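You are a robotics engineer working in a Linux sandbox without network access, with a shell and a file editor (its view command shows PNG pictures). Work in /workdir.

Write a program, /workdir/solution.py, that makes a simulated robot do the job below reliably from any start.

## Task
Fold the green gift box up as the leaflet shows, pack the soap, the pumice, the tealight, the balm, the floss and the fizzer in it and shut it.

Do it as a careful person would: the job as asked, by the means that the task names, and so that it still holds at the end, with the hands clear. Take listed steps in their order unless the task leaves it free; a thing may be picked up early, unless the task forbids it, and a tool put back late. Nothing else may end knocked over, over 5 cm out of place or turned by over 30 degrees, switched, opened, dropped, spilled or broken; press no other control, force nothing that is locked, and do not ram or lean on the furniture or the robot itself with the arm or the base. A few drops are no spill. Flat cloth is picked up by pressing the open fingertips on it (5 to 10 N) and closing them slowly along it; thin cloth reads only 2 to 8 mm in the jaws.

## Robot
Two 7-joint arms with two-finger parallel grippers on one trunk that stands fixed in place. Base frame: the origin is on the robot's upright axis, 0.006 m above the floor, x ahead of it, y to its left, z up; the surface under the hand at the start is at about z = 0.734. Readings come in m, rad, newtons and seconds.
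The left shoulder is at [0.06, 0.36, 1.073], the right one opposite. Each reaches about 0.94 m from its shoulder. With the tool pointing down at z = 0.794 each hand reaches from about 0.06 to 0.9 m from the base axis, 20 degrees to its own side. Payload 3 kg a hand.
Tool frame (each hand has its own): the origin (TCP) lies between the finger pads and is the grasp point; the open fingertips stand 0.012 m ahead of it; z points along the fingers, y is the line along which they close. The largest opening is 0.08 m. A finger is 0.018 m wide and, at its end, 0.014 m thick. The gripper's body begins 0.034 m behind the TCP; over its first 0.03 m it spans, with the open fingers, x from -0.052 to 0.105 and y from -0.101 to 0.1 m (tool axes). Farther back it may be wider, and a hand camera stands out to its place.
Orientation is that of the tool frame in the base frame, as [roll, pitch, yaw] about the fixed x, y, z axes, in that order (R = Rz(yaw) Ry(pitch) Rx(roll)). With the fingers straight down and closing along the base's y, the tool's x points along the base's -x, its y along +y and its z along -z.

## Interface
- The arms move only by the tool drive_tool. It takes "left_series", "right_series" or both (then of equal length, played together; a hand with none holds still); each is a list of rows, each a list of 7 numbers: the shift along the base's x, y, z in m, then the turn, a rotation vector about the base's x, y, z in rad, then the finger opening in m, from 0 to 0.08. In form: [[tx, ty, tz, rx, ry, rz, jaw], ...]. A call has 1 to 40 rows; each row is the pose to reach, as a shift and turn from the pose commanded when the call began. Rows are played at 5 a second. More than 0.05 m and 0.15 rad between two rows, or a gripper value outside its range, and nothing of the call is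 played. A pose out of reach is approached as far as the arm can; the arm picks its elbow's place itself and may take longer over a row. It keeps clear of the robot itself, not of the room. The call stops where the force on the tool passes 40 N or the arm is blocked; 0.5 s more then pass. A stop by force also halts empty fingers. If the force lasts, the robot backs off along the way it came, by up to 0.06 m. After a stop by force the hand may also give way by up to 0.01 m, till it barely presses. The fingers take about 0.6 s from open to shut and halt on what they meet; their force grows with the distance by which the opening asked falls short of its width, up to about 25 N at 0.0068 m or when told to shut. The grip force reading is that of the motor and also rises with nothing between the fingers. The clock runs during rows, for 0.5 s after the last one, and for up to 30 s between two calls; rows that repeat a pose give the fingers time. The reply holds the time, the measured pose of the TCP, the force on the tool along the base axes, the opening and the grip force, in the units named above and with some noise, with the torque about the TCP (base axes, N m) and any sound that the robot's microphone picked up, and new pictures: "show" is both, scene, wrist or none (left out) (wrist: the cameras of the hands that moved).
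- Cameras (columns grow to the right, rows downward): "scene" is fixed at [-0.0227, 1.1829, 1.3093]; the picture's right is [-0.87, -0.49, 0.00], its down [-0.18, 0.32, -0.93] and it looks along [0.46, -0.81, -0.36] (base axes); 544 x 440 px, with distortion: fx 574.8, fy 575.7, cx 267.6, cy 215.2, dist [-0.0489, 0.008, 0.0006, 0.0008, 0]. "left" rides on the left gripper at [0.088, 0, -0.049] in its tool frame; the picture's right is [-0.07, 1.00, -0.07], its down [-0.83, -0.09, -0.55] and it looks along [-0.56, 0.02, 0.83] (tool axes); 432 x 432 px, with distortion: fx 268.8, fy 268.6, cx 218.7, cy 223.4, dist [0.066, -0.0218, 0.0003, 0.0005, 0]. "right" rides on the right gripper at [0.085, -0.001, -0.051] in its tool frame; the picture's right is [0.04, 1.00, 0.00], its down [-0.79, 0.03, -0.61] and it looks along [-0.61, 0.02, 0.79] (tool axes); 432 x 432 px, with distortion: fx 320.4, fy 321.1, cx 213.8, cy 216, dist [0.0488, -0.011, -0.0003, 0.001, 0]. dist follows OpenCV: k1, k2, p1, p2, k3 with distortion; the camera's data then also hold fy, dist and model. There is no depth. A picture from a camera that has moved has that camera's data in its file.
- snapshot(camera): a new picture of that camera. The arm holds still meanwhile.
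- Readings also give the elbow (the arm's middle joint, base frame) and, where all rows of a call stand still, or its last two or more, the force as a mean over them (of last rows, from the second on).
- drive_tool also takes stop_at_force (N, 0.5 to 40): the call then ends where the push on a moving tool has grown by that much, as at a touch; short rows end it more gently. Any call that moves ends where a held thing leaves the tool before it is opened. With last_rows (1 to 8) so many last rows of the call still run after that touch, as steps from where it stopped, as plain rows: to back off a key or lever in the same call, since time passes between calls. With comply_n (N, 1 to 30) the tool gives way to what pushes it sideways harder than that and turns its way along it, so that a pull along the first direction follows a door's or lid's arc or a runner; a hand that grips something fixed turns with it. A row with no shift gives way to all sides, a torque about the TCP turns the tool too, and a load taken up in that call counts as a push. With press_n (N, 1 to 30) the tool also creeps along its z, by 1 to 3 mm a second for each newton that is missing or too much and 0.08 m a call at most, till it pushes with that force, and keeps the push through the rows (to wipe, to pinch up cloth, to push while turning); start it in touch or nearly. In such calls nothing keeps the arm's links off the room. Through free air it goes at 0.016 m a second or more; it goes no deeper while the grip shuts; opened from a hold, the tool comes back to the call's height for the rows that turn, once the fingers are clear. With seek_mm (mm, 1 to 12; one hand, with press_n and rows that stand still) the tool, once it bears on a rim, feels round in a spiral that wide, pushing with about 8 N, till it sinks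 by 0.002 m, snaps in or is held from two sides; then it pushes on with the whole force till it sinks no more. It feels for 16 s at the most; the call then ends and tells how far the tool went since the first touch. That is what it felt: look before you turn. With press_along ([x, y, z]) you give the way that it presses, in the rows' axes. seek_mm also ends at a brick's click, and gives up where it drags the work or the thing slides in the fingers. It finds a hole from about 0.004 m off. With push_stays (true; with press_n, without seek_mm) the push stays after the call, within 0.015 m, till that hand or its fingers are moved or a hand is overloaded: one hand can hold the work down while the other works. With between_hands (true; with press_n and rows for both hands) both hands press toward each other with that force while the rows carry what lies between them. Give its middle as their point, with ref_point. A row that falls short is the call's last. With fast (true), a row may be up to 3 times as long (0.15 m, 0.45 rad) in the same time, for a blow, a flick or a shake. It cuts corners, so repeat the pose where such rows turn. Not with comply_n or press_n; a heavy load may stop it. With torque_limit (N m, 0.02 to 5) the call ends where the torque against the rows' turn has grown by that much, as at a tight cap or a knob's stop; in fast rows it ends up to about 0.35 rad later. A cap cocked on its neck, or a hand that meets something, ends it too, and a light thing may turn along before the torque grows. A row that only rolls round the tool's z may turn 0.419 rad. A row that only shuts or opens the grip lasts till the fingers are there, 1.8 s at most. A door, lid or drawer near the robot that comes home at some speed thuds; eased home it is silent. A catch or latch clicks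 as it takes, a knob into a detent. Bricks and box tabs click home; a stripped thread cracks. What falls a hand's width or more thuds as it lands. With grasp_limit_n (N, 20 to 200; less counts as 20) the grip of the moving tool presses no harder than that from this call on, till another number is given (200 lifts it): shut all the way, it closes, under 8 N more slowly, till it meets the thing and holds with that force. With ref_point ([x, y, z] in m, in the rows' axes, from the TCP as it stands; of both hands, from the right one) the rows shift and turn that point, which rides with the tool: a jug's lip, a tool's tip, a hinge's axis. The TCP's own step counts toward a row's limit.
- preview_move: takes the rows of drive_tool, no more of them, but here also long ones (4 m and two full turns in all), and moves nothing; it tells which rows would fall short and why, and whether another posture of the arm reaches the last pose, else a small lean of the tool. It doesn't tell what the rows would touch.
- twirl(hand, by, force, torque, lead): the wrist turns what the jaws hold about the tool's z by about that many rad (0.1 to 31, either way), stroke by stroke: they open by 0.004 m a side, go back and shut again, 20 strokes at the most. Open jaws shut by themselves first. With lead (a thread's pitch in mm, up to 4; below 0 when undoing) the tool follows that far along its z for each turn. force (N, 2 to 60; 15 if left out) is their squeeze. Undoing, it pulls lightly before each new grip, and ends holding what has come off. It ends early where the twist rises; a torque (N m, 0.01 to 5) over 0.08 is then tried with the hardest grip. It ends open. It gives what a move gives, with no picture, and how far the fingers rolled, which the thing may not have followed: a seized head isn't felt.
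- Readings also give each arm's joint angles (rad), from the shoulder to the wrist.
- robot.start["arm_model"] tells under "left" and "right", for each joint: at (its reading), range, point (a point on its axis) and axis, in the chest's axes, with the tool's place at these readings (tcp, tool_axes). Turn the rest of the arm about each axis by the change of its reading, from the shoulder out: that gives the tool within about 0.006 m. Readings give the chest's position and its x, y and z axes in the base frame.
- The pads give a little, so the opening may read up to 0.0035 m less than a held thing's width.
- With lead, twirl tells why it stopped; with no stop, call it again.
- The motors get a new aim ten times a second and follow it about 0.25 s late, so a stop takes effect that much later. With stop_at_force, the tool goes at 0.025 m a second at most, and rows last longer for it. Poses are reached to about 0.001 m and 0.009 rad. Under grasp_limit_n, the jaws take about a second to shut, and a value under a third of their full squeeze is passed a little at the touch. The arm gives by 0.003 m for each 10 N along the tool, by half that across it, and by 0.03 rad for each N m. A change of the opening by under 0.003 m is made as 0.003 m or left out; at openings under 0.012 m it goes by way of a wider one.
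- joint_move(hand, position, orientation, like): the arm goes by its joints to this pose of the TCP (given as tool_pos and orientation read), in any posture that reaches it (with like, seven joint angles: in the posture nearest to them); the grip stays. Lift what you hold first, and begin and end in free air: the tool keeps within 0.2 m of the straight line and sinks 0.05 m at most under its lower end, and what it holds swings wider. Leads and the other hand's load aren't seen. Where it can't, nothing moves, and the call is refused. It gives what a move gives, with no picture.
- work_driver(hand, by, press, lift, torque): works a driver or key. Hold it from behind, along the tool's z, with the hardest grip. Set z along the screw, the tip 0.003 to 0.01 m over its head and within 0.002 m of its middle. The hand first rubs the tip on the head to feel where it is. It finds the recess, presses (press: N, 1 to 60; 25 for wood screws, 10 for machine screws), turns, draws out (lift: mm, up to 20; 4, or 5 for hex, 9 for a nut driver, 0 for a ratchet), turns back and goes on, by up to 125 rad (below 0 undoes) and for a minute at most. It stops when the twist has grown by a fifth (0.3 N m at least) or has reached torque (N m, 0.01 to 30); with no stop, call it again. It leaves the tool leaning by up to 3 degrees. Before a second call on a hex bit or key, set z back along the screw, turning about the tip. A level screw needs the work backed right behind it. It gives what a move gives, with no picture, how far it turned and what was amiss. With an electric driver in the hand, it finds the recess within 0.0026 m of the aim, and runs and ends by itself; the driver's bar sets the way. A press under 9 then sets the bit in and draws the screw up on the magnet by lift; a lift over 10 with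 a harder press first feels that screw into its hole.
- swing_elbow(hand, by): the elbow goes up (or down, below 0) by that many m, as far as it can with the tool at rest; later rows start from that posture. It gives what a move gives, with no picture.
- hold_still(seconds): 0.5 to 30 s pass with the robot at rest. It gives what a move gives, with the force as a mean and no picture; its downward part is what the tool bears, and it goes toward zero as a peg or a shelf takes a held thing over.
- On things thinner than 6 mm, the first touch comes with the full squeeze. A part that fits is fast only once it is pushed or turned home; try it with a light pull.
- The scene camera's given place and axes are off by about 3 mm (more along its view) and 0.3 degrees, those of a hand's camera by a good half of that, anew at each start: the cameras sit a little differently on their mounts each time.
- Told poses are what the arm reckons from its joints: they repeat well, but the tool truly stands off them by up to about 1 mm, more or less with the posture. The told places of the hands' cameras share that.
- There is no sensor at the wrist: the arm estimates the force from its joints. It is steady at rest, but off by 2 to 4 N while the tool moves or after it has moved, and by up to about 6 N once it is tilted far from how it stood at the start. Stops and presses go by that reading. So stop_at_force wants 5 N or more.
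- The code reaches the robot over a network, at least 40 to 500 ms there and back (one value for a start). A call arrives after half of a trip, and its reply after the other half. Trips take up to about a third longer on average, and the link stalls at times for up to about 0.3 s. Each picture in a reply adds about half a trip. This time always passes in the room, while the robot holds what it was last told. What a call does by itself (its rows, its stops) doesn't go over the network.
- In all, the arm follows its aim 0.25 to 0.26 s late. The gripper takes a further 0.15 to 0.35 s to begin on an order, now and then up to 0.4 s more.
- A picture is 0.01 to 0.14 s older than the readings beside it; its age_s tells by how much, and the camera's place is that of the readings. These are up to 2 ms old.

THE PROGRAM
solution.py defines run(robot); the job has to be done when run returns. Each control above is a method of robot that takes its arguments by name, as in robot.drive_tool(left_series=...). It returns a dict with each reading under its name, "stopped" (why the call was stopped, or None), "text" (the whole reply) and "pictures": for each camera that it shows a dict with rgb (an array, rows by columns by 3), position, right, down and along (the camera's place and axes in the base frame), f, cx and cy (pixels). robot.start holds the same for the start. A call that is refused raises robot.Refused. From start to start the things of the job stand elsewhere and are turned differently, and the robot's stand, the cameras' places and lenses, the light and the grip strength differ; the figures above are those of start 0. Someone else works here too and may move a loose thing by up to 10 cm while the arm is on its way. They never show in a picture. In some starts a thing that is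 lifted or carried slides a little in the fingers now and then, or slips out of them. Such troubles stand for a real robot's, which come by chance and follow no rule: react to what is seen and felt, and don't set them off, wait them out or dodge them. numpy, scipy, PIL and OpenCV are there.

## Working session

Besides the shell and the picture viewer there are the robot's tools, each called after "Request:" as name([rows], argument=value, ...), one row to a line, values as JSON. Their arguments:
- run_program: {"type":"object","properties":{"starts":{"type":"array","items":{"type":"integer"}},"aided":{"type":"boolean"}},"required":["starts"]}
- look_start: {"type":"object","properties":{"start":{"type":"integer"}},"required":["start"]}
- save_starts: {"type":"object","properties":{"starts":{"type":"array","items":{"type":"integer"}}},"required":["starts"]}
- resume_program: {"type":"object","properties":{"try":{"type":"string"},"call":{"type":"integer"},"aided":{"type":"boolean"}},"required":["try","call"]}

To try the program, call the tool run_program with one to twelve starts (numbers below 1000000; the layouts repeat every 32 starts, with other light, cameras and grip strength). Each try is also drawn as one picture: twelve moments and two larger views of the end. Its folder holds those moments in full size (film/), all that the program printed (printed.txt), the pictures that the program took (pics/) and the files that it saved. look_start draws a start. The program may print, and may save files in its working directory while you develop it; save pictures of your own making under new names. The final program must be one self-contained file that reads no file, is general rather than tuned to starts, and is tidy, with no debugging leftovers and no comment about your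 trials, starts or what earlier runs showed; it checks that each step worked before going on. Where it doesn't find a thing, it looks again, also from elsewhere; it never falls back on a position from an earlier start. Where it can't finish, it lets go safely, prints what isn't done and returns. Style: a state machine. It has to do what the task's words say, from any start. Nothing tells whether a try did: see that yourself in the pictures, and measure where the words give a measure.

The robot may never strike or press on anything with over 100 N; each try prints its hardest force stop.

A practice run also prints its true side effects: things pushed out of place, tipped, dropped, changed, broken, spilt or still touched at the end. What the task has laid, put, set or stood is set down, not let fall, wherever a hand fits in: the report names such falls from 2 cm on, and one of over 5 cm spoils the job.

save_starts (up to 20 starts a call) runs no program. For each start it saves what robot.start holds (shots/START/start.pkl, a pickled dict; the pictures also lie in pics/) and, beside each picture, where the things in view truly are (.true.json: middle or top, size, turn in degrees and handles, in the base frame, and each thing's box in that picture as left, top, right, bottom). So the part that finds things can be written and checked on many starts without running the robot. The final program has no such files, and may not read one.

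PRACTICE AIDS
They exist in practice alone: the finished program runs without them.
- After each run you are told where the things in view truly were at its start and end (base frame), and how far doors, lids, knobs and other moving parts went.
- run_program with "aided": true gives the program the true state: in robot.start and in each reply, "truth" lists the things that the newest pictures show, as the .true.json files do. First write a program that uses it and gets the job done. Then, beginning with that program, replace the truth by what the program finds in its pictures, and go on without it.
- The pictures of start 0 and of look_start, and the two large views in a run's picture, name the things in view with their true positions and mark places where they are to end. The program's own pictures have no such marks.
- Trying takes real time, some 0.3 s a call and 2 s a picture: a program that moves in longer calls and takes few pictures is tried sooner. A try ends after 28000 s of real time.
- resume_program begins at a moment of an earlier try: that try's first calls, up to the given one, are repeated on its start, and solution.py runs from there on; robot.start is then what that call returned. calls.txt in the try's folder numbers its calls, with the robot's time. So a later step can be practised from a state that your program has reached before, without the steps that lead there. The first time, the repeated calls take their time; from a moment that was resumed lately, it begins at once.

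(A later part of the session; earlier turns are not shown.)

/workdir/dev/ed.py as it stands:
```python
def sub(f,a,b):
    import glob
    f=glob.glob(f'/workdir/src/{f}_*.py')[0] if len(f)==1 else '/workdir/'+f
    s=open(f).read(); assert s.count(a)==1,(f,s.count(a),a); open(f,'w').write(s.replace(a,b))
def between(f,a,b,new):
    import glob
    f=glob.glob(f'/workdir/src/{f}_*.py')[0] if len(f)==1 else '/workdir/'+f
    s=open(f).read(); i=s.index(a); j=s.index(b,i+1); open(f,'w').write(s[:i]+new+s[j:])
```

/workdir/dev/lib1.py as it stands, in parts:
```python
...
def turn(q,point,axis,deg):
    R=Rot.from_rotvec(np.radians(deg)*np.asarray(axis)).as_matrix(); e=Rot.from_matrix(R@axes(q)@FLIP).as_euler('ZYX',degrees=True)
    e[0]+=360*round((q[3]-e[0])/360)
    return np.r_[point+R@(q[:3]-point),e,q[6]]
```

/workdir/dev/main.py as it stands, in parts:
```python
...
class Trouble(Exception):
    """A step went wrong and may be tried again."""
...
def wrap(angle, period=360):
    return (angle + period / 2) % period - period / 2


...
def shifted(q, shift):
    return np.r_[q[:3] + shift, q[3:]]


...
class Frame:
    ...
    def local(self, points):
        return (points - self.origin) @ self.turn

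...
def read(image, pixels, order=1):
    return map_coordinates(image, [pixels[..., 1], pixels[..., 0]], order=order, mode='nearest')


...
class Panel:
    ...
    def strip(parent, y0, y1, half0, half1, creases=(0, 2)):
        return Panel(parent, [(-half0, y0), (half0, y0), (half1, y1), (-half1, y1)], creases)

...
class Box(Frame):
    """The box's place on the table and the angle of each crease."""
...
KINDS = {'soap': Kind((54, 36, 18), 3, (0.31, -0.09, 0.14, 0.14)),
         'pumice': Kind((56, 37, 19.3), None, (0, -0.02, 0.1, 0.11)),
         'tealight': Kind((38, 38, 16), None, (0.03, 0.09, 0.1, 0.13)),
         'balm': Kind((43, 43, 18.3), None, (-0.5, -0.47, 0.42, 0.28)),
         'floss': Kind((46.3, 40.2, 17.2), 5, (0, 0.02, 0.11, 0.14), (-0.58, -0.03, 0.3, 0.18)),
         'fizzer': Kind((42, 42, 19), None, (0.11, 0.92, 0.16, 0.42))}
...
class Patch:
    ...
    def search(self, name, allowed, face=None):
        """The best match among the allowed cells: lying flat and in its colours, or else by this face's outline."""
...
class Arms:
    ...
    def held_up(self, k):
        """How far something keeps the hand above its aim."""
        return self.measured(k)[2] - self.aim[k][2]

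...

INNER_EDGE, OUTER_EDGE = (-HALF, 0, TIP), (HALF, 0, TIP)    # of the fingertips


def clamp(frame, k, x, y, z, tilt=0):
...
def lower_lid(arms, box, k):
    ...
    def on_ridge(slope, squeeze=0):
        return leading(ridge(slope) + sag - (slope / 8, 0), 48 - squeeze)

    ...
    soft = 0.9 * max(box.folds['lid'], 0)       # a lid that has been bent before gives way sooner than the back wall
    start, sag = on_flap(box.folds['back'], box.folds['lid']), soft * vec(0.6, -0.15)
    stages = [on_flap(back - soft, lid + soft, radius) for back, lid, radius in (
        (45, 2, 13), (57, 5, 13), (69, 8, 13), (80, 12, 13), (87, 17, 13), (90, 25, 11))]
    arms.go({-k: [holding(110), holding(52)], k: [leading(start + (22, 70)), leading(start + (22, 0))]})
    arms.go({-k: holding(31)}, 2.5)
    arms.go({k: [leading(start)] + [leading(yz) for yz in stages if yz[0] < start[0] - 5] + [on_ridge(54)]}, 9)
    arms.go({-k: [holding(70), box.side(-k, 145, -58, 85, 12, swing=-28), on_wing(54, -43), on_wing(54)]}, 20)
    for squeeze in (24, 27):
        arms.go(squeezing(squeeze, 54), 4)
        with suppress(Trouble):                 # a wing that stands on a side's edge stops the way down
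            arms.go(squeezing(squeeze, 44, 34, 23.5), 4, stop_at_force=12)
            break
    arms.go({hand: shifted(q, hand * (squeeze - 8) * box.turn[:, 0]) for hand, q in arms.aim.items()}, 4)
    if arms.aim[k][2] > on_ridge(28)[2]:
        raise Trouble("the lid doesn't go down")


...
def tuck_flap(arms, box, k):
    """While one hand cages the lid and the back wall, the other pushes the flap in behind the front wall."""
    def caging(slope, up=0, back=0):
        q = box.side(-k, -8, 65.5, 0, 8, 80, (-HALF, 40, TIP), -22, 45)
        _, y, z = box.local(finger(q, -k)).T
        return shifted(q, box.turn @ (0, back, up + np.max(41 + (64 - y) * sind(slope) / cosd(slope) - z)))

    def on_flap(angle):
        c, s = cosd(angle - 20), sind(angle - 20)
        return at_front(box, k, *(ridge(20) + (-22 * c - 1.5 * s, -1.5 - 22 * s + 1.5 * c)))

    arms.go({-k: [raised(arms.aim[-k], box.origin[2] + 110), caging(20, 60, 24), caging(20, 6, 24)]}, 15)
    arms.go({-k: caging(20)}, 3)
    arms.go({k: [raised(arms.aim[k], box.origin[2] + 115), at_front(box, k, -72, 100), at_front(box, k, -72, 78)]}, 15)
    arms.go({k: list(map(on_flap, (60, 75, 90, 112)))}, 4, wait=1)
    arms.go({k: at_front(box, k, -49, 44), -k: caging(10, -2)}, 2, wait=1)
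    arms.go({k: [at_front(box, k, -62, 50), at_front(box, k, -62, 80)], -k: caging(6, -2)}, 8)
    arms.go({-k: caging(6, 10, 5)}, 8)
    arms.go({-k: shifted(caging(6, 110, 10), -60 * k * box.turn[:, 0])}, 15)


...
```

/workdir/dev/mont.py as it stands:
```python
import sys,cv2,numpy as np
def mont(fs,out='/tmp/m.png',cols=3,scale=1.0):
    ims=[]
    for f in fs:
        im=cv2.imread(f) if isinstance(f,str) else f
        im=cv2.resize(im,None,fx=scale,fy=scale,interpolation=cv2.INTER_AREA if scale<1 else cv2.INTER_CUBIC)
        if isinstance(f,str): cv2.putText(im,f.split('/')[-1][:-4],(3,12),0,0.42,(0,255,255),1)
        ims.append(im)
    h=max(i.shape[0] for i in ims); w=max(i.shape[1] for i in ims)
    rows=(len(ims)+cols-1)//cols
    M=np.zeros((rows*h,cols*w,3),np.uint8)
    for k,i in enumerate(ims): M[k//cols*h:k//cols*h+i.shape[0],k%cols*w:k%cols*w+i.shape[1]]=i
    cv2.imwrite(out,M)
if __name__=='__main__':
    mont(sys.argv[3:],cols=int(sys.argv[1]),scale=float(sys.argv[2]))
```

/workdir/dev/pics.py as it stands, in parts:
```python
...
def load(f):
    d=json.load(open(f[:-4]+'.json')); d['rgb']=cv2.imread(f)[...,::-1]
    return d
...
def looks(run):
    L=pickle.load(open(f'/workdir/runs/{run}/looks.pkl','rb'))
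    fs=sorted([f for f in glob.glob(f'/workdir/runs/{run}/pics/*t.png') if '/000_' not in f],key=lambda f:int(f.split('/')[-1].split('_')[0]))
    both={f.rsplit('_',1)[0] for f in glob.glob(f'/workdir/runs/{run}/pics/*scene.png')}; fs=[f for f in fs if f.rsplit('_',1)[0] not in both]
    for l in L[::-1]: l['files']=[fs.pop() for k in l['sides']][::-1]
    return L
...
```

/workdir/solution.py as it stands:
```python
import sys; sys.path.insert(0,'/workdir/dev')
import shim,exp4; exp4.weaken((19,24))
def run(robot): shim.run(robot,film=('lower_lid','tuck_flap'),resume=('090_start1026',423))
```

```bash
cd /workdir; cat > dev/w <<'E'
#!/usr/bin/env python3
import os,re
d='/workdir/runs/'+sorted(os.listdir('/workdir/runs'))[-1]
for l in open(d+'/log.txt'): print(l.rstrip()[:150])
for l in open(d+'/detail.txt'):
    if re.search('lower_lid|tuck_flap',l): print(*l.split()[:2],' '.join(re.findall(r'F\[[^]]*\]',l)).replace('  ',' '),*sorted(re.findall(r'\b(?:lw|rw|li|ba|fl|lbe|rbe)-?\d+',l)),l[l.rfind('['):].strip())
E
chmod +x dev/w; dev/w
```

```text
> shut_lid 423 t827  lower_lid -1 F 8 30
  tuck_flap -1 F 8 22
  press_lid -1 F 26 4
> check_lid 444 t885  box sup 0.63 err [-11.8  -0.6] -0.4 at [ 24. 111.] 11 ba 66/86 li 108/89
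> shut_lid 449 t890  tuck_flap 1 F 2 13
  press_lid 1 F 3 13
> check_lid 462 t921  box sup 0.61 err [-0.3  1.2] 0.0 at [ 25. 104.] 8 ba 85/86 li 94/92
> shut_lid 465 t924  tuck_flap -1 F 11 4
  press_lid -1 F 12 3
> check_lid 478 t955  box sup 0.64 err [-0.4  0.7] -0.1 at [27. 94.] 8 ba 85/86 li 94/92
> shut_lid 481 t958  tuck_flap -1 F 10 5
  press_lid -1 F 11 3
> check_lid 494 t989  box sup 0.61 err [-0.2  1.3] -0.4 at [28. 83.] 9 ba 84/86 li 94/92
> shut_lid 498 t994  tuck_flap -1 F 11 5
  press_lid -1 F 10 3
> check_lid 511 t1024  box sup 0.64 err [-0.9  0.6] -0.1 at [30. 71.] 9 ba 84/86 li 95/92
> shut_lid 514 t1028Stopped: could not shut the lid. Not done: shut the box.
end 518 1033 cpu 5
425 lower_lid F[ 0 -1 0] F[2 1 1] fl57 lw56 [0.508, -0.004, 0.744] -92.0 0
426 lower_lid F[ 0 -1 0] F[ 4 -4 29] fl57 lw56 rbe87 [0.508, -0.004, 0.744] -92.0 0
427 lower_lid F[-2 1 5] F[ 4 -4 29] fl60 li36 lw56 [0.508, -0.004, 0.744] -92.0 0
428 lower_lid F[-1 0 3] F[2 0 1] fl59 li40 lw56 rbe89 rw56 [0.508, -0.004, 0.744] -92.0 0
429 lower_lid F[0 3 1] F[ 2 -5 2] fl58 li42 lw83 rbe89 rw93 [0.513, -0.004, 0.744] -90.0 0
430 lower_lid F[0 4 5] F[ 1 -2 1] fl60 li53 lw84 rw92 [0.513, -0.004, 0.744] -90.0 0
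431 lower_lid F[-1 8 3] F[ 0 -7 0] fl59 li46 lw106 rbe89 rw94 [0.517, -0.002, 0.744] -89.0 0
432 lower_lid F[-2 1 3] F[1 0 2] ba88 fl57 lbe89 li68 lw88 rw89 [0.522, 0.005, 0.744] -91.0 0
433 lower_lid F[-1 0 1] F[2 1 3] fl57 lbe89 li68 lw88 rw89 [0.523, 0.005, 0.744] -91.0 0
434 tuck_flap F[-1 1 1] F[ 1 -1 4] ba88 fl57 li68 lw88 rw89 [0.523, 0.005, 0.744] -91.0 0
435 tuck_flap F[-2 0 0] F[ 4 -1 3] ba89 fl57 li68 lw88 rw89 [0.51, 0.011, 0.744] -97.0 0
436 tuck_flap F[-1 -1 1] F[ 3 -1 4] ba86 fl60 lbe89 li71 lw88 [0.492, -0.025, 0.744] -79.0 0
437 tuck_flap F[-7 1 3] F[ 8 -1 3] ba85 fl80 lbe89 li80 lw88 rw88 [0.513, -0.025, 0.744] -81.0 0
438 tuck_flap F[-5 -1 3] F[ 7 -2 17] ba85 fl85 lbe89 li81 lw88 rbe89 rw88 [0.514, -0.026, 0.744] -80.0 0
439 tuck_flap F[ 1 -1 -2] F[ 6 -2 21] ba85 fl84 lbe89 li81 lw88 rbe89 rw88 [0.514, -0.026, 0.744] -80.0 0
440 tuck_flap F[ 1 -1 -2] F[2 0 3] ba85 fl57 lbe89 li81 lw88 rbe89 rw88 [0.514, -0.026, 0.744] -80.0 0
441 tuck_flap F[ 1 -1 -2] F[ 2 -1 3] ba85 fl57 lbe89 li81 lw88 rbe89 rw88 [0.513, -0.026, 0.744] -81.0 0
452 tuck_flap F[1 1 0] F[1 0 1] ba86 fl29 lbe89 li89 lw87 rw88 [0.517, -0.026, 0.744] -80.0 0
453 tuck_flap F[ 1 -1 -1] F[1 0 1] ba86 fl30 lbe89 li89 lw87 rw88 [0.504, -0.028, 0.744] -82.0 0
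454 tuck_flap F[ 0 -1 -1] F[1 0 1] ba86 fl31 lbe89 li89 lw87 rw88 [0.504, -0.028, 0.744] -82.0 0
455 tuck_flap F[ 0 -1 -2] F[0 0 0] ba86 fl31 lbe89 li89 lw87 rw88 [0.504, -0.028, 0.744] -82.0 0
456 tuck_flap F[ 1 0 -1] F[ 3 -2 12] ba86 fl18 lbe89 li91 lw87 rw88 [0.504, -0.028, 0.744] -82.0 0
457 tuck_flap F[1 0 0] F[2 0 1] ba86 fl26 li90 lw87 rw88 [0.498, -0.029, 0.744] -83.0 0
458 tuck_flap F[0 0 0] F[2 0 1] ba86 fl27 lbe89 li90 lw87 rw88 [0.498, -0.029, 0.744] -83.0 0
459 tuck_flap F[ 1 -2 -2] F[1 1 2] ba86 fl29 lbe89 li89 lw87 rw88 [0.498, -0.029, 0.744] -83.0 0
468 tuck_flap F[ 1 0 -2] F[ 3 -1 3] ba86 fl-6 lbe89 li92 lw87 rw87 [0.498, -0.029, 0.744] -83.0 0
469 tuck_flap F[ 1 0 -1] F[2 0 3] ba86 fl-6 lbe89 li92 lw87 rbe89 rw87 [0.496, -0.029, 0.744] -83.0 0
470 tuck_flap F[ 1 0 -1] F[ 2 -1 4] ba86 fl-6 li92 lw87 rbe89 rw87 [0.496, -0.029, 0.744] -83.0 0
471 tuck_flap F[-1 0 -1] F[ 2 -1 4] ba86 fl-6 li92 rbe89 rw87 [0.496, -0.029, 0.744] -83.0 0
472 tuck_flap F[-2 4 10] F[ 1 -1 3] ba86 li92 rw88 [0.496, -0.029, 0.744] -83.0 0
473 tuck_flap F[ 0 -2 -2] F[ 3 -1 3] ba87 li92 lw87 rw88 [0.488, -0.03, 0.744] -83.0 0
474 tuck_flap F[ 0 -2 -2] F[1 0 3] ba87 li92 lw87 rw88 [0.488, -0.03, 0.744] -83.0 0
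475 tuck_flap F[ 0 -2 -2] F[3 0 2] ba87 li92 lw87 rbe89 rw88 [0.488, -0.03, 0.744] -83.0 0
484 tuck_flap F[ 0 -2 -1] F[2 0 4] ba86 fl-6 lbe89 li92 lw87 rw87 [0.488, -0.03, 0.744] -83.0 0
485 tuck_flap F[ 0 -2 -2] F[ 3 -1 3] ba86 fl-6 lbe89 li92 lw87 rbe89 rw87 [0.486, -0.03, 0.744] -83.0 0
486 tuck_flap F[ 0 -1 -2] F[3 0 3] ba86 fl-6 li92 lw87 rbe89 rw87 [0.486, -0.031, 0.744] -83.0 0
487 tuck_flap F[ 0 0 -1] F[ 2 -1 3] ba86 fl-6 li92 rbe89 rw87 [0.486, -0.031, 0.744] -83.0 0
488 tuck_flap F[ 1 2 10] F[ 2 -1 4] ba87 li92 rw88 [0.486, -0.031, 0.744] -83.0 0
489 tuck_flap F[ 0 -1 -2] F[ 1 -1 3] ba87 li92 lw87 rw88 [0.477, -0.031, 0.744] -82.0 0
490 tuck_flap F[ 0 -1 -2] F[ 1 -1 2] ba87 li92 lw87 rw88 [0.477, -0.031, 0.744] -82.0 0
491 tuck_flap F[ 1 -2 -2] F[2 1 3] ba87 li92 lw87 rbe89 rw88 [0.477, -0.031, 0.744] -82.0 0
501 tuck_flap F[ 1 -1 -1] F[ 2 -1 5] ba86 fl-6 lbe89 li92 lw87 rw87 [0.477, -0.031, 0.744] -82.0 0
502 tuck_flap F[ 1 -1 -1] F[3 0 4] ba86 fl-6 lbe89 li92 lw87 rbe89 rw87 [0.475, -0.031, 0.744] -82.0 0
503 tuck_flap F[ 0 -1 0] F[2 1 4] ba86 fl-6 li92 lw87 rbe89 rw87 [0.475, -0.031, 0.744] -82.0 0
504 tuck_flap F[ 0 -1 0] F[2 1 4] ba86 fl-6 li92 rbe89 rw87 [0.475, -0.031, 0.744] -82.0 0
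505 tuck_flap F[-1 2 11] F[ 2 -1 4] ba86 li92 rw88 [0.475, -0.031, 0.744] -82.0 0
506 tuck_flap F[ 0 -1 -1] F[2 0 3] ba87 li92 lw87 rw88 [0.466, -0.032, 0.744] -82.0 0
507 tuck_flap F[ 0 -1 -1] F[2 0 2] ba87 li92 lw87 rw88 [0.466, -0.032, 0.744] -82.0 0
508 tuck_flap F[ 1 -1 -1] F[2 1 2] ba87 li92 lw87 rbe89 rw88 [0.466, -0.032, 0.744] -82.0 0
```

```bash
cd /workdir; python3 - <<'E'
import glob,re
import numpy as np
out=[]
for f in sorted(glob.glob('runs/0[789][0-9]_*/detail.txt')):
    if f[5:8] not in ('074','075','077','083','085','090','091'): continue
    L=[l for l in open(f) if ' tuck_flap ' in l]
    ks=[int(x) for x in re.findall(r'tuck_flap (-?1)',open(f.replace('detail','log')).read())]
    if len(L)%8: L=L[len(L)%8:]
    for i,k in enumerate(ks):
        v=[[np.fromstring(x,sep=' ') for x in re.findall(r'\|\[([^]]*)\]',l)] for l in L[8*i:8*i+8]]
        c=0 if k==1 else 1
        out.append(f"{f[5:8]}/{f.split('/')[1][9:]}:{v[4][1-c][2]:.1f},{v[4][c][2]:.1f},{v[5][c][2]:.1f}")
print(*out)
E
grep -A12 "shut_lid 425" runs/075_start103/log.txt | cut -c1-130; grep -n "^43[2-9]\|^44[0-9]" runs/075_start103/detail.txt | sed 's/ q\[[^]]*\]//g' | head -3; diff <(sed -n '/^def tuck_flap/,/^def press_lid/p' dev/bak069/e_*.py) <(sed -n '/^def tuck_flap/,/^def press_lid/p' src/e_*.py)
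```

```text
074/66:0.5,4.4,4.7 074/68:0.4,3.3,4.7 074/87:-0.1,4.0,4.9 074/88:0.0,3.7,4.3 074/90:0.5,4.3,5.6 074/91:-0.4,3.7,5.2 074/92:0.2,4.7,5.2 074/95:0.6,4.1,4.9 075/103:-1.7,6.7,8.7 075/103:1.0,-1.3,-0.6 075/103:0.9,0.2,0.3 075/106:0.3,3.8,4.4 075/129:0.2,4.3,5.3 075/163:0.4,3.1,4.4 075/197:0.3,4.3,4.5 075/232:0.5,4.2,4.8 075/267:0.3,3.2,4.4 075/96:0.4,4.0,5.3 077/103:0.5,4.3,5.2 077/127:0.4,4.7,5.2 077/135:0.5,3.6,4.9 077/167:0.4,3.3,4.5 083/326:0.3,3.4,5.2 083/329:0.3,3.3,3.8 083/332:-0.2,4.7,5.6 083/333:0.3,3.6,4.8 083/334:0.1,3.7,5.0 083/335:0.4,4.3,5.6 083/336:0.4,4.3,5.8 083/337:0.4,3.5,5.2 083/338:0.9,3.9,5.3 083/339:0.7,4.1,5.2 085/340:0.1,3.6,4.8 085/341:0.3,3.7,5.2 085/342:0.4,3.8,4.6 085/345:0.2,4.0,5.4 085/349:-0.0,4.1,4.9 085/350:0.2,3.8,5.6 085/352:0.6,4.1,5.0 085/353:0.6,4.2,5.8 085/358:-0.3,3.9,4.7 085/366:0.5,3.9,5.2 090/1026:0.8,3.4,3.8 090/1030:0.1,4.0,4.1 090/1033:0.5,3.6,4.2 090/1036:0.8,3.8,5.0 090/1037:0.5,3.4,4.9 090/1038:0.3,3.9,5.2 090/1039:0.6,3.3,4.5 090/1040:0.2,4.1,5.3 090/1041:0.4,3.7,5.0 090/1042:-0.2,3.7,4.1 091/1026:-0.4,8.0,10.0 091/1026:4.3,-0.2,0.3 091/1026:4.5,-0.0,-0.2 091/1026:4.5,-0.5,-0.4 091/1026:4.2,0.2,0.0
> shut_lid 425 t968  lower_lid -1 F 4 29 
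shut_lid: stopped in row 15 (right hand): the force on the tool passed its limit at 57 N (the readings are from after the stop); t
> shut_lid 436 t1006  tuck_flap -1 F 2 23 
  press_lid -1 F 2 4 
> check_lid 449 t1040  box sup 0.64 err [1.2 0.4] -0.4 at [-84. 167.] 49 ba 36 li 31/35
> shut_lid 455 t1048  lower_lid 1 F 31 3 
  tuck_flap 1 F 5 4 
  press_lid 1 F 1 4 
> check_lid 472 t1102  box sup 0.69 err [1.2 1. ] -0.5 at [-84. 167.] 48 ba 16 li 35/27
> shut_lid 476 t1106  lower_lid 1 F 28 3 
  tuck_flap 1 F 3 4 
  press_lid 1 F 3 2 
> check_lid 494 t1162  box sup 0.67 err [0.9 0.4] -0.7 at [-83. 167.] 48 ba 14 li 36/27
302:432 tuck_flap 998 |[0. 0. 0.] F[1 1 2] w65.9 |[0. 0. 0.] F[ 0  2 -3] w79.7 
303:433 let_go 1589 |[-0.6 -1.  -0.8] F[ 0 -2  4] w69.9 |[ 0.6 -0.9 -0.3] F[-2  2 -1] w73.7 
304:434 let_go 1589 |[-0.5 -1.  -0.8] F[ 0 -2  4] w69.9 |[ 0.6 -1.  -0.3] F[-2  2 -1] w77.5 
12c12
<     arms.go({-k: [raised(arms.aim[-k], box.origin[2] + 110), caging(20, 60, 14), caging(20, 10, 14)]}, 15)
---
>     arms.go({-k: [raised(arms.aim[-k], box.origin[2] + 110), caging(20, 60, 24), caging(20, 6, 24)]}, 15)
```

```bash
cd /workdir/dev; python - <<'E'
from ed import *
sub('e',"""    for squeeze in (24, 27):
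""","""    for squeeze in SQUEEZES:
""")
sub('e',"""    if arms.aim[k][2] > on_ridge(28)[2]:
        raise Trouble("the lid doesn't go down")
""","""    if squeeze != SQUEEZES[0]:
        raise Trouble('the lid caught on its way down, which may have moved the box')
""")
sub('e',"""    # of the fingertips
""","""    # of the fingertips
SQUEEZES = 24, 27                                           # how far each hand pushes its wing in, try by try
""")
sub('e',"""    arms.go({-k: caging(6, 10, 5)}, 8)
    arms.go({-k: shifted(caging(6, 110, 10), -60 * k * box.turn[:, 0])}, 15)
""","""    blocked = arms.held_up(-k) > 7.5
    arms.go({-k: caging(6, 10, 5)}, 8)
    arms.go({-k: shifted(caging(6, 110, 10), -60 * k * box.turn[:, 0])}, 15)
    if blocked:
        raise Trouble("the flap doesn't go in")
""")
E
cat > exp4.py <<'E'
import inspect,main
def weaken(*series):
    f=main.lower_lid; S=list(series); normal=main.SQUEEZES
    def lower_lid(*a):
        main.SQUEEZES=S.pop(0) if S else normal; return f(*a)
    main.lower_lid=lower_lid
E
cd ..; dev/use "film=('lower_lid','tuck_flap'),resume=('090_start1026',423)"; sed -i "s/^import shim/import shim,exp4; exp4.weaken((19,24))/" solution.py
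```

```text
(no output)
```

Request:
resume_program(try="090_start1026", call=423, aided=true)

```text
start 1026: the program ran to its end; ended at 905 s after 34 calls; force stops 0; side effects: none; picture: runs/092_start1026/film.png
truly, at the start (base frame, m): green gift box middle [0.565, -0.05, 0.744], turned -91.0 degrees; soap middle [0.594, -0.245, 0.751], turned -68.0 degrees; green gift box inside top [0.567, -0.05, 0.745], turned -91.0 degrees; pumice middle [0.498, -0.224, 0.752], turned -56.0 degrees; tealight middle [0.531, -0.448, 0.751], turned 33.0 degrees; balm middle [0.578, 0.2, 0.752], turned -120.0 degrees; floss middle [0.712, 0.224, 0.751], turned -158.0 degrees; fizzer middle [0.531, 0.302, 0.752], turned -125.0 degrees; green gift box left front ear middle [0.482, 0.062, 0.744], turned to 0.0 degrees (shut 90.0, open 0.0); green gift box left side middle [0.567, 0.061, 0.744], turned to 0.0 degrees (shut 90.0, open 0.0); green gift box left back ear middle [0.649, 0.059, 0.744], turned to 0.0 degrees (shut 90.0, open 0.0); green gift box front wall middle [0.482, -0.049, 0.744], turned to -0.0 degrees (shut 90.0, open 0.0); green gift box wall top middle [0.459, -0.048, 0.744], turned to -0.0 degrees (shut 90.0, open 0.0); green gift box inner wall middle [0.437, -0.048, 0.744], turned to 0.0 degrees (shut 90.0, open 0.0); green gift box left lid wing middle [0.73, 0.048, 0.744], turned to 0.0 degrees (shut 90.0, open 0.0); green gift box back wall middle [0.648, -0.051, 0.744], turned to -0.0 degrees (shut 90.0, open 0.0)
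truly, at the end (base frame, m): green gift box middle [0.515, -0.001, 0.744], turned -88.0 degrees; green gift box inside top [0.517, -0.001, 0.745], turned -88.0 degrees; green gift box left back ear middle [0.573, 0.07, 0.762], turned to 89.3 degrees (shut 90.0, open 0.0); green gift box right lid wing middle [0.523, -0.088, 0.765], turned to 87.4 degrees (shut 90.0, open 0.0); green gift box left lid wing middle [0.517, 0.087, 0.765], turned to 87.3 degrees (shut 90.0, open 0.0); green gift box right side middle [0.518, -0.092, 0.763], turned to 91.5 degrees (shut 90.0, open 0.0); green gift box left side middle [0.512, 0.09, 0.763], turned to 91.3 degrees (shut 90.0, open 0.0); green gift box lid middle [0.522, -0.001, 0.779], turned to 95.3 degrees (shut 90.0, open 0.0); green gift box back wall middle [0.58, 0.001, 0.763], turned to 86.8 degrees (shut 90.0, open 0.0); green gift box wall top middle [0.454, -0.003, 0.781], turned to 94.2 degrees (shut 90.0, open 0.0); green gift box lid flap middle [0.462, -0.003, 0.762], turned to 83.9 degrees (shut 90.0, open 0.0); green gift box inner wall middle [0.458, -0.003, 0.763], turned to 84.7 degrees (shut 90.0, open 0.0); green gift box front wall middle [0.451, -0.003, 0.763], turned to 89.2 degrees (shut 90.0, open 0.0); leaflet middle [0.973, -0.068, 0.875], turned -93.0 degrees
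truly, parts that move: green gift box left front ear turns from 90 (shut) to 0 (open) degrees: 0 at the start, 0 to 89.5 on the way, 89.5 at the end; green gift box left side turns from 90 (shut) to 0 (open) degrees: 0 at the start, 0 to 91.6 on the way, 91.3 at the end; green gift box left back ear turns from 90 (shut) to 0 (open) degrees: 0 at the start, 0 to 90.1 on the way, 89.3 at the end; green gift box front wall turns from 90 (shut) to 0 (open) degrees: -0 at the start, -0 to 89.3 on the way, 89.2 at the end; green gift box wall top turns from 90 (shut) to 0 (open) degrees: -0 at the start, -0 to 94.2 on the way, 94.2 at the end; green gift box inner wall turns from 90 (shut) to 0 (open) degrees: 0 at the start, 0 to 98.1 on the way, 84.7 at the end; green gift box left lid wing turns from 90 (shut) to 0 (open) degrees: 0 at the start, 0 to 109.3 on the way, 87.3 at the end; green gift box back wall turns from 90 (shut) to 0 (open) degrees: -0 at the start, -0 to 90.7 on the way, 86.8 at the end
```

```bash
cd /workdir; dev/w | head -60
```

```text
> shut_lid 423 t827shut_lid: the lid caught on its way down, which may have moved the box
> check_lid 437 t867  box sup 0.79 err [ 1.  -0.7] -0.2 at [ -2. 123.] 2 ba 90/91 li 68/66
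> shut_lid 441 t872  tuck_flap 1 F 10 5
  press_lid 1 F 2 4
> check_lid 454 t902  box sup 0.67 err [ 0.4 -0.2] 0.0 at [ -2. 121.] 3 ba 86/87 li 94/95
The box is folded, packed and shut.
end 457 905 cpu 2
425 lower_lid F[ 0 -1 0] F[2 0 1] fl57 lw56 [0.508, -0.004, 0.744] -92.0 0
426 lower_lid F[ 0 -1 0] F[ 3 -4 30] fl57 lw56 rbe87 [0.508, -0.004, 0.744] -92.0 0
427 lower_lid F[-1 -1 5] F[ 4 -4 28] fl61 li34 lw56 [0.508, -0.004, 0.744] -92.0 0
428 lower_lid F[ 0 -1 2] F[ 2 -1 1] fl59 li39 lw56 rbe89 rw56 [0.508, -0.004, 0.744] -92.0 0
429 lower_lid F[1 4 1] F[ 2 -5 2] fl58 li42 lw83 rbe89 rw93 [0.513, -0.005, 0.744] -90.0 0
430 lower_lid F[0 2 4] F[ 2 -2 1] fl58 li52 lw83 rw93 [0.512, -0.004, 0.744] -89.0 0
431 lower_lid F[0 9 2] F[ 2 -9 0] fl58 li45 lw102 rbe89 rw94 [0.515, -0.003, 0.744] -89.0 0
432 lower_lid F[0 3 1] F[ 2 -3 3] ba91 fl57 lbe90 li66 lw109 rw92 [0.516, 0.002, 0.744] -88.0 0
433 lower_lid F[0 0 0] F[1 0 2] fl57 lbe90 li66 lw89 rbe90 rw89 [0.516, 0.0, 0.744] -89.0 0
444 tuck_flap F[ 0 -1 -1] F[ 2 -1 2] ba91 fl57 li66 lw89 rbe90 rw89 [0.516, 0.0, 0.744] -89.0 0
445 tuck_flap F[ 1 -2 2] F[2 0 1] ba91 fl57 li66 lw89 rbe90 rw89 [0.513, -0.001, 0.744] -88.0 0
446 tuck_flap F[ 0 -2 2] F[1 0 1] ba91 fl57 lbe90 li66 lw89 [0.513, -0.001, 0.744] -88.0 0
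447 tuck_flap F[ 2 -2 2] F[-2 0 1] ba90 fl116 li68 lw89 rw89 [0.513, -0.001, 0.744] -88.0 0
448 tuck_flap F[ 3 0 10] F[ 0 -1 5] ba86 fl116 li80 lw88 rw89 [0.513, -0.001, 0.744] -88.0 0
449 tuck_flap F[2 0 8] F[2 0 0] ba86 fl90 li85 lw88 rw88 [0.513, -0.001, 0.744] -88.0 0
450 tuck_flap F[ 0 0 -1] F[2 0 0] ba86 fl90 li85 lw88 rw88 [0.513, -0.001, 0.744] -88.0 0
451 tuck_flap F[ 1 -1 -1] F[3 0 0] ba86 fl90 lbe89 li85 lw88 rw88 [0.513, -0.001, 0.744] -88.0 0
```

```bash
cd /workdir; cat >> dev/exp4.py <<'E'
def short_tuck(by):
    f,g=main.tuck_flap,main.at_front; S=[by]
    def tuck_flap(*a):
        d=S.pop() if S else 0; main.at_front=lambda box,k,y,z:g(box,k,y-d,z)
        try: return f(*a)
        finally: main.at_front=g
    main.tuck_flap=tuck_flap
E
dev/use "film=('tuck_flap',),resume=('090_start1026',423)"; sed -i "s/^import shim/import shim,exp4; exp4.short_tuck(13)/" solution.py
```

```text
(no output)
```

Request:
resume_program(try="090_start1026", call=423, aided=true)

```text
start 1026: the program ran to its end; ended at 1024 s after 93 calls; force stops 0; side effects: none; picture: runs/093_start1026/film.png
truly, at the start (base frame, m): green gift box middle [0.565, -0.05, 0.744], turned -91.0 degrees; soap middle [0.594, -0.245, 0.751], turned -68.0 degrees; green gift box inside top [0.567, -0.05, 0.745], turned -91.0 degrees; pumice middle [0.498, -0.224, 0.752], turned -56.0 degrees; tealight middle [0.531, -0.448, 0.751], turned 33.0 degrees; balm middle [0.578, 0.2, 0.752], turned -120.0 degrees; floss middle [0.712, 0.224, 0.751], turned -158.0 degrees; fizzer middle [0.531, 0.302, 0.752], turned -125.0 degrees; green gift box left front ear middle [0.482, 0.062, 0.744], turned to 0.0 degrees (shut 90.0, open 0.0); green gift box left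 side middle [0.567, 0.061, 0.744], turned to 0.0 degrees (shut 90.0, open 0.0); green gift box left back ear middle [0.649, 0.059, 0.744], turned to 0.0 degrees (shut 90.0, open 0.0); green gift box front wall middle [0.482, -0.049, 0.744], turned to -0.0 degrees (shut 90.0, open 0.0); green gift box wall top middle [0.459, -0.048, 0.744], turned to -0.0 degrees (shut 90.0, open 0.0); green gift box inner wall middle [0.437, -0.048, 0.744], turned to 0.0 degrees (shut 90.0, open 0.0); green gift box left lid wing middle [0.73, 0.048, 0.744], turned to 0.0 degrees (shut 90.0, open 0.0); green gift box back wall middle [0.648, -0.051, 0.744], turned to -0.0 degrees (shut 90.0, open 0.0)
truly, at the end (base frame, m): green gift box middle [0.475, 0.001, 0.744], turned -91.0 degrees; green gift box inside top [0.476, 0.001, 0.745], turned -91.0 degrees; green gift box right lid wing middle [0.477, -0.087, 0.769], turned to 87.5 degrees (shut 90.0, open 0.0); green gift box left lid wing middle [0.481, 0.088, 0.769], turned to 87.5 degrees (shut 90.0, open 0.0); green gift box right side middle [0.473, -0.09, 0.763], turned to 91.4 degrees (shut 90.0, open 0.0); green gift box left side middle [0.476, 0.092, 0.763], turned to 91.5 degrees (shut 90.0, open 0.0); green gift box lid middle [0.482, 0.0, 0.783], turned to 92.5 degrees (shut 90.0, open 0.0); green gift box back wall middle [0.54, -0.001, 0.763], turned to 86.6 degrees (shut 90.0, open 0.0); green gift box wall top middle [0.414, 0.002, 0.781], turned to 94.3 degrees (shut 90.0, open 0.0); green gift box lid flap middle [0.408, 0.002, 0.785], turned to -6.0 degrees (shut 90.0, open 0.0); green gift box inner wall middle [0.417, 0.002, 0.763], turned to 84.6 degrees (shut 90.0, open 0.0); green gift box front wall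 middle [0.41, 0.002, 0.763], turned to 89.2 degrees (shut 90.0, open 0.0)
truly, parts that move: green gift box left front ear turns from 90 (shut) to 0 (open) degrees: 0 at the start, 0 to 0 on the way, 0 at the end; green gift box left side turns from 90 (shut) to 0 (open) degrees: 0 at the start, 0 to 91.6 on the way, 91.5 at the end; green gift box left back ear turns from 90 (shut) to 0 (open) degrees: 0 at the start, 0 to 89.6 on the way, 89.3 at the end; green gift box front wall turns from 90 (shut) to 0 (open) degrees: -0 at the start, -0 to 89.3 on the way, 89.2 at the end; green gift box wall top turns from 90 (shut) to 0 (open) degrees: -0 at the start, -0 to 94.3 on the way, 94.3 at the end; green gift box inner wall turns from 90 (shut) to 0 (open) degrees: 0 at the start, 0 to 98.1 on the way, 84.6 at the end; green gift box left lid wing turns from 90 (shut) to 0 (open) degrees: 0 at the start, 0 to 106.3 on the way, 87.5 at the end; green gift box back wall turns from 90 (shut) to 0 (open) degrees: -0 at the start, -0 to 90.7 on the way, 86.6 at the end
```

```bash
cd /workdir; dev/w | grep -v "^[0-9]* lower_lid" | head -45
```

```text
> shut_lid 423 t827  lower_lid -1 F 8 31
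  tuck_flap -1 F 5 19
  press_lid -1 F 23 5
> check_lid 442 t880  box sup 0.53 err [0.7 0.3] -0.4 at [ -2. 115.] -1 ba 86/86 li 92/91
> shut_lid 447 t885  tuck_flap -1 F 12 5
  press_lid -1 F 12 4
> check_lid 460 t915  box sup 0.51 err [ 4.5 -0.9] -0.0 at [ -3. 110.] 0 ba 95/87 li 84/92
> shut_lid 463 t918  tuck_flap -1 F 11 5
  press_lid -1 F 11 4
> check_lid 476 t948  box sup 0.60 err [3.6 0.4] 0.0 at [ -4. 100.] 0 ba 93/87 li 86/92
> shut_lid 479 t952  tuck_flap 1 F 2 16
  press_lid 1 F 2 15
> check_lid 492 t981  box sup 0.62 err [2.9 0.3] -0.4 at [-4. 91.] 0 ba 93/87 li 86/92
> shut_lid 495 t985  tuck_flap 1 F 3 13
  press_lid 1 F 2 13
> check_lid 509 t1015  box sup 0.52 err [ 3.3 -0.5] -0.3 at [-3. 84.] 0 ba 94/87 li 85/92
> shut_lid 512 t1019Stopped: could not shut the lid. Not done: shut the box.
end 516 1024 cpu 4
432 tuck_flap F[-1 0 1] F[ 2 -1 3] ba91 fl57 li66 lw89 rbe90 rw89 [0.512, 0.0, 0.744] -89.0 0
433 tuck_flap F[-1 0 0] F[ 4 -1 8] ba91 fl57 li67 lw89 rbe90 rw89 [0.507, 0.0, 0.744] -91.0 0
434 tuck_flap F[-1 0 -1] F[ 3 -1 7] ba91 fl57 li67 rbe90 rw89 [0.506, -0.001, 0.744] -91.0 0
435 tuck_flap F[-3 2 -4] F[ 6 -2 8] ba90 fl77 lbe90 li66 rbe90 rw89 [0.508, -0.001, 0.744] -92.0 0
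436 tuck_flap F[-3 1 -3] F[ 4 -3 18] ba86 fl72 lbe89 li77 rw89 [0.508, -0.001, 0.744] -92.0 0
437 tuck_flap F[1 0 0] F[ 3 -3 11] ba88 fl44 li83 lw88 rw88 [0.508, 0.0, 0.744] -92.0 0
438 tuck_flap F[1 0 0] F[1 0 3] ba88 fl44 li83 lw88 rw88 [0.508, 0.0, 0.744] -92.0 0
439 tuck_flap F[ 1 -1 0] F[2 0 3] ba88 fl44 li83 lw88 rbe89 rw88 [0.508, 0.0, 0.744] -92.0 0
450 tuck_flap F[-1 -1 0] F[ 3 -1 4] ba86 fl14 li91 lw88 rw88 [0.509, -0.001, 0.744] -92.0 0
451 tuck_flap F[ 0 -1 0] F[2 0 2] ba86 fl14 li91 lw88 rbe89 rw88 [0.508, 0.0, 0.744] -92.0 0
452 tuck_flap F[1 0 0] F[1 0 3] ba86 fl15 li91 lw88 rbe89 rw88 [0.508, 0.0, 0.744] -92.0 0
453 tuck_flap F[ 1 -1 -1] F[1 0 2] ba86 fl15 li91 rbe89 rw88 [0.508, 0.0, 0.744] -92.0 0
454 tuck_flap F[ 0 2 12] F[ 2 -1 4] ba87 fl16 li91 rw88 [0.508, -0.001, 0.744] -92.0 0
455 tuck_flap F[ 0 0 -2] F[ 2 -1 4] ba87 fl16 li90 lw88 rw88 [0.5, 0.001, 0.744] -91.0 0
456 tuck_flap F[ 0 0 -2] F[2 0 2] ba87 fl16 li90 lw88 rw88 [0.5, 0.001, 0.744] -91.0 0
457 tuck_flap F[ 0 0 -2] F[ 2 -1 2] ba87 fl16 li90 lw88 rbe89 rw88 [0.5, 0.001, 0.744] -91.0 0
466 tuck_flap F[ 0 -1 -2] F[2 0 3] ba87 fl-6 li92 lw88 rw88 [0.5, 0.001, 0.744] -91.0 0
467 tuck_flap F[ 0 -1 -2] F[2 0 3] ba87 fl-6 li92 lw88 rbe89 rw88 [0.5, 0.001, 0.744] -91.0 0
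468 tuck_flap F[2 0 0] F[ 2 -1 2] ba87 fl-6 li92 lw88 rbe89 rw88 [0.5, 0.001, 0.744] -91.0 0
469 tuck_flap F[ 0 -1 -2] F[ 1 -1 4] ba87 fl-6 li92 rbe89 rw88 [0.5, 0.001, 0.744] -91.0 0
470 tuck_flap F[-1 2 10] F[1 0 5] ba87 fl-2 li92 rw88 [0.5, 0.001, 0.744] -91.0 0
471 tuck_flap F[ 0 -1 -2] F[ 2 -1 4] ba87 fl-2 li92 lw88 rw88 [0.491, 0.001, 0.744] -91.0 0
472 tuck_flap F[ 0 -1 -2] F[ 2 -1 2] ba87 fl-2 li92 lw88 rw88 [0.491, 0.001, 0.744] -91.0 0
473 tuck_flap F[-1 -1 -2] F[2 0 4] ba87 fl-2 li92 lw88 rbe89 rw88 [0.491, 0.001, 0.744] -91.0 0
482 tuck_flap F[ 0 0 -1] F[2 0 1] ba87 fl-6 li92 lw88 rw88 [0.491, 0.001, 0.744] -91.0 0
483 tuck_flap F[0 0 0] F[2 0 1] ba87 fl-6 li92 lw88 rw88 [0.491, 0.001, 0.744] -91.0 0
484 tuck_flap F[0 0 0] F[1 0 2] ba87 fl-6 li92 lw88 rw88 [0.491, 0.001, 0.744] -91.0 0
```

```bash
cd /workdir; grep "^436" runs/093_start1026/detail.txt | sed 's/ q\[[^]]*\]//g' | cut -c1-120; cd dev; python - <<'E'
from ed import *
sub('e',"""    blocked = arms.held_up(-k) > 7.5
""","")
sub('e',"""    if blocked:
        raise Trouble("the flap doesn't go in")
""","")
sub('e',"""-k: caging(10, -2)}, 2, wait=1)
""","""-k: caging(10, -2)}, 2, wait=1)
    if arms.held_up(-k) > 6:
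        arms.go({-k: caging(20, 10, 5)}, 8)
        raise Trouble("the flap doesn't go in")
""")
E
cd ..; dev/use "film=('tuck_flap',),resume=('090_start1026',423)"; sed -i "s/^import shim/import shim,exp4; exp4.short_tuck(13)/" solution.py
```

```text
436 tuck_flap 1051 |[-1.9  0.2 -1.1] F[-3  1 -3] w80.1 |[ 1.5 -0.6  6. ] F[ 4 -3 18] w80.1 to94 fl72 fr89 ba86 li77 rw89
```

Request:
resume_program(try="090_start1026", call=423, aided=true)

```text
start 1026: the program ran to its end; ended at 1039 s after 104 calls; force stops 4, the hardest at 45 N; side effects: none; picture: runs/094_start1026/film.png
truly, at the start (base frame, m): green gift box middle [0.565, -0.05, 0.744], turned -91.0 degrees; soap middle [0.594, -0.245, 0.751], turned -68.0 degrees; green gift box inside top [0.567, -0.05, 0.745], turned -91.0 degrees; pumice middle [0.498, -0.224, 0.752], turned -56.0 degrees; tealight middle [0.531, -0.448, 0.751], turned 33.0 degrees; balm middle [0.578, 0.2, 0.752], turned -120.0 degrees; floss middle [0.712, 0.224, 0.751], turned -158.0 degrees; fizzer middle [0.531, 0.302, 0.752], turned -125.0 degrees; green gift box left front ear middle [0.482, 0.062, 0.744], turned to 0.0 degrees (shut 90.0, open 0.0); green gift box left side middle [0.567, 0.061, 0.744], turned to 0.0 degrees (shut 90.0, open 0.0); green gift box left back ear middle [0.649, 0.059, 0.744], turned to 0.0 degrees (shut 90.0, open 0.0); green gift box front wall middle [0.482, -0.049, 0.744], turned to -0.0 degrees (shut 90.0, open 0.0); green gift box wall top middle [0.459, -0.048, 0.744], turned to -0.0 degrees (shut 90.0, open 0.0); green gift box inner wall middle [0.437, -0.048, 0.744], turned to 0.0 degrees (shut 90.0, open 0.0); green gift box left lid wing middle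 [0.73, 0.048, 0.744], turned to 0.0 degrees (shut 90.0, open 0.0); green gift box back wall middle [0.648, -0.051, 0.744], turned to -0.0 degrees (shut 90.0, open 0.0)
truly, at the end (base frame, m): green gift box middle [0.476, 0.003, 0.744], turned -95.0 degrees; green gift box left lid wing middle [0.488, 0.09, 0.773], turned to 87.9 degrees (shut 90.0, open 0.0); green gift box right lid wing middle [0.472, -0.084, 0.773], turned to 87.8 degrees (shut 90.0, open 0.0); green gift box right back ear middle [0.531, -0.071, 0.762], turned to 89.3 degrees (shut 90.0, open 0.0); green gift box left side middle [0.484, 0.094, 0.763], turned to 91.5 degrees (shut 90.0, open 0.0); green gift box right side middle [0.468, -0.087, 0.763], turned to 91.3 degrees (shut 90.0, open 0.0); green gift box lid middle [0.484, 0.003, 0.787], turned to 88.9 degrees (shut 90.0, open 0.0); green gift box back wall middle [0.541, -0.003, 0.763], turned to 86.1 degrees (shut 90.0, open 0.0); green gift box lid flap middle [0.424, 0.008, 0.777], turned to 88.5 degrees (shut 90.0, open 0.0); green gift box wall top middle [0.415, 0.009, 0.781], turned to 94.2 degrees (shut 90.0, open 0.0); green gift box inner wall middle [0.419, 0.008, 0.763], turned to 84.7 degrees (shut 90.0, open 0.0); green gift box front wall middle [0.412, 0.009, 0.763], turned to 89.2 degrees (shut 90.0, open 0.0); leaflet middle [0.973, -0.068, 0.875], turned -93.0 degrees
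truly, parts that move: green gift box left front ear turns from 90 (shut) to 0 (open) degrees: 0 at the start, 0 to 0 on the way, 0 at the end; green gift box left side turns from 90 (shut) to 0 (open) degrees: 0 at the start, 0 to 91.6 on the way, 91.5 at the end; green gift box left back ear turns from 90 (shut) to 0 (open) degrees: 0 at the start, 0 to 89.5 on the way, 89.3 at the end; green gift box front wall turns from 90 (shut) to 0 (open) degrees: -0 at the start, -0 to 89.3 on the way, 89.2 at the end; green gift box wall top turns from 90 (shut) to 0 (open) degrees: -0 at the start, -0 to 94.3 on the way, 94.2 at the end; green gift box inner wall turns from 90 (shut) to 0 (open) degrees: 0 at the start, 0 to 98.1 on the way, 84.7 at the end; green gift box left lid wing turns from 90 (shut) to 0 (open) degrees: 0 at the start, 0 to 106 on the way, 87.9 at the end; green gift box back wall turns from 90 (shut) to 0 (open) degrees: -0 at the start, -0 to 90.7 on the way, 86.1 at the end
```

```bash
cd /workdir; dev/w | grep -v "^[0-9]* lower_lid" | head -32
```

```text
> shut_lid 423 t827  lower_lid -1 F 8 31
shut_lid: the flap doesn't go in
> check_lid 441 t878  box sup 0.73 err [0.4 0.5] -0.3 at [ -3. 115.] -1 ba 83/84 li 67/66
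> shut_lid 445 t882  tuck_flap -1 F 5 13
shut_lid: stopped in row 11 (left hand): the force on the tool passed its limit at 41 N (the readings are from after the stop); the commanded pose is 
> check_lid 461 t916  box sup 0.76 err [ 0.5 -0.7] -0.1 at [ -3. 113.] -3 ba 85/86 li 90/89
> shut_lid 464 t920  tuck_flap -1 F 26 6
shut_lid: stopped in row 10 (left hand): the force on the tool passed its limit at 45 N (the readings are from after the stop); the commanded pose is 
> check_lid 480 t954  box sup 0.71 err [0.7 0.6] -0.3 at [ -4. 101.] -3 ba 85/86 li 90/89
> shut_lid 484 t958  tuck_flap 1 F 3 23
shut_lid: stopped in row 11 (right hand): the force on the tool passed its limit at 44 N (the readings are from after the stop); the commanded pose is
> check_lid 500 t992  box sup 0.68 err [ 0.1 -0.3] -0.2 at [-4. 94.] -4 ba 85/86 li 90/89
> shut_lid 504 t996  tuck_flap 1 F 3 24
shut_lid: stopped in row 11 (right hand): the force on the tool passed its limit at 44 N (the readings are from after the stop); the commanded pose is
> check_lid 520 t1031  box sup 0.73 err [ 0.1 -1.1] -0.3 at [-4. 82.] -4 ba 85/86 li 90/89
> shut_lid 523 t1034Stopped: could not shut the lid. Not done: shut the box.
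end 527 1039 cpu 4
432 tuck_flap F[-1 -1 1] F[ 1 -1 4] ba91 fl57 li65 lw89 rbe90 rw89 [0.514, 0.0, 0.744] -89.0 0
433 tuck_flap F[-1 -1 0] F[ 4 -1 6] ba91 fl57 li66 lw89 rbe90 rw89 [0.508, 0.001, 0.744] -91.0 0
434 tuck_flap F[ 0 0 -1] F[ 3 -1 7] ba91 fl57 li67 rbe90 rw89 [0.507, 0.001, 0.744] -91.0 0
435 tuck_flap F[-3 1 -4] F[ 6 -2 7] ba90 fl74 li66 rbe90 rw89 [0.509, 0.0, 0.744] -92.0 0
436 tuck_flap F[-3 0 -3] F[ 6 -3 18] ba86 fl69 lbe89 li78 rbe89 rw89 [0.509, 0.001, 0.744] -92.0 0
437 tuck_flap F[ 0 -1 -1] F[2 0 2] ba86 fl67 lbe89 li77 rbe89 rw89 [0.51, 0.001, 0.744] -92.0 0
448 tuck_flap F[ 1 -1 -3] F[ 2 -1 5] ba84 fl57 li66 lw89 rbe89 rw89 [0.509, 0.0, 0.744] -92.0 0
449 tuck_flap F[ 0 -1 -3] F[ 4 -2 7] ba89 fl57 li66 lw89 rw89 [0.502, 0.001, 0.744] -94.0 0
450 tuck_flap F[-1 0 -1] F[ 3 -1 6] ba89 fl57 li66 rbe89 rw89 [0.502, 0.001, 0.744] -94.0 0
451 tuck_flap F[-4 0 -2] F[ 5 -1 5] ba87 fl112 li70 rbe89 rw89 [0.505, 0.001, 0.744] -94.0 0
452 tuck_flap F[-3 1 2] F[ 3 -2 12] ba85 fl112 li82 rbe89 rw88 [0.506, 0.001, 0.744] -94.0 0
453 tuck_flap F[ 0 -1 -2] F[ 1 -2 12] ba85 fl89 li84 lw88 rw88 [0.506, 0.001, 0.744] -94.0 0
454 tuck_flap F[ 0 -1 -2] F[ 2 -1 3] ba85 fl89 li84 lw88 rw88 [0.506, 0.001, 0.744] -94.0 0
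455 tuck_flap F[ 0 -1 -2] F[2 0 2] ba85 fl89 li84 lw88 rbe89 rw88 [0.506, 0.001, 0.744] -94.0 0
467 tuck_flap F[ 0 0 -2] F[2 0 2] ba86 fl88 li89 lw88 rw88 [0.507, 0.001, 0.744] -94.0 0
```

```bash
cd /workdir; cd dev; python - <<'E'
import pickle,glob
from main import *
np.set_printoptions(precision=1,suppress=True)
for run,idx in (('090_start1026',(-3,-2)),('092_start1026',(0,)),('094_start1026',(0,1))):
  L=pickle.load(open(f'/workdir/runs/{run}/looks.pkl','rb'))
  for i in idx:
    l=L[i]; T=l['T']; b=T['box']; B=Box((*(1000*np.array(b['centre'][:2])),1000*b['foot_top_z'][0]),b['yaw'])
    print(run,l['n'],*[f"{n}{B.local(1000*np.array(T[n]['centre']))[:2]} {wrap(T[n]['yaw']-B.yaw,180):.0f};" for n in KINDS if n in l['fresh']])
fs=sorted(glob.glob('/workdir/runs/094_start1026/pics/*_left.png')); print([f[-12:-9] for f in fs[:16]])
from mont import mont
mont([fs[i] for i in (0,1,2,3,6,7,8,9)],cols=4,scale=1.1)
E
```

```text
090_start1026 411 soap[ -5.3 -21.2] 89; pumice[-53.7 -10.9] -31; tealight[47.8 34.7] 2; balm[-42.1  31.5] -4; floss[ 50.7 -20.2] -45; fizzer[-306.6   12.3] -33;
090_start1026 420 soap[ -5.3 -21.2] 89; pumice[-53.7 -10.9] -31; tealight[47.8 34.7] 2; balm[-42.1  31.5] -4; floss[ 50.7 -20.2] -45; fizzer[ 1.9 32.1] -31;
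092_start1026 441 soap[ -5.4 -20.9] 89; pumice[-54.2 -12.1] -31; floss[ 50.6 -20.9] -46;
094_start1026 445 soap[ -7.2 -22.3] 89; pumice[-54.6 -11.9] -31; floss[ 49.8 -21.3] -46;
094_start1026 464 soap[ -6.4 -22.5] 89;
['488', '489', '490', '498', '504', '505', '506', '507', '517', '523', '524', '525', '526', '537', '541', '542']
```

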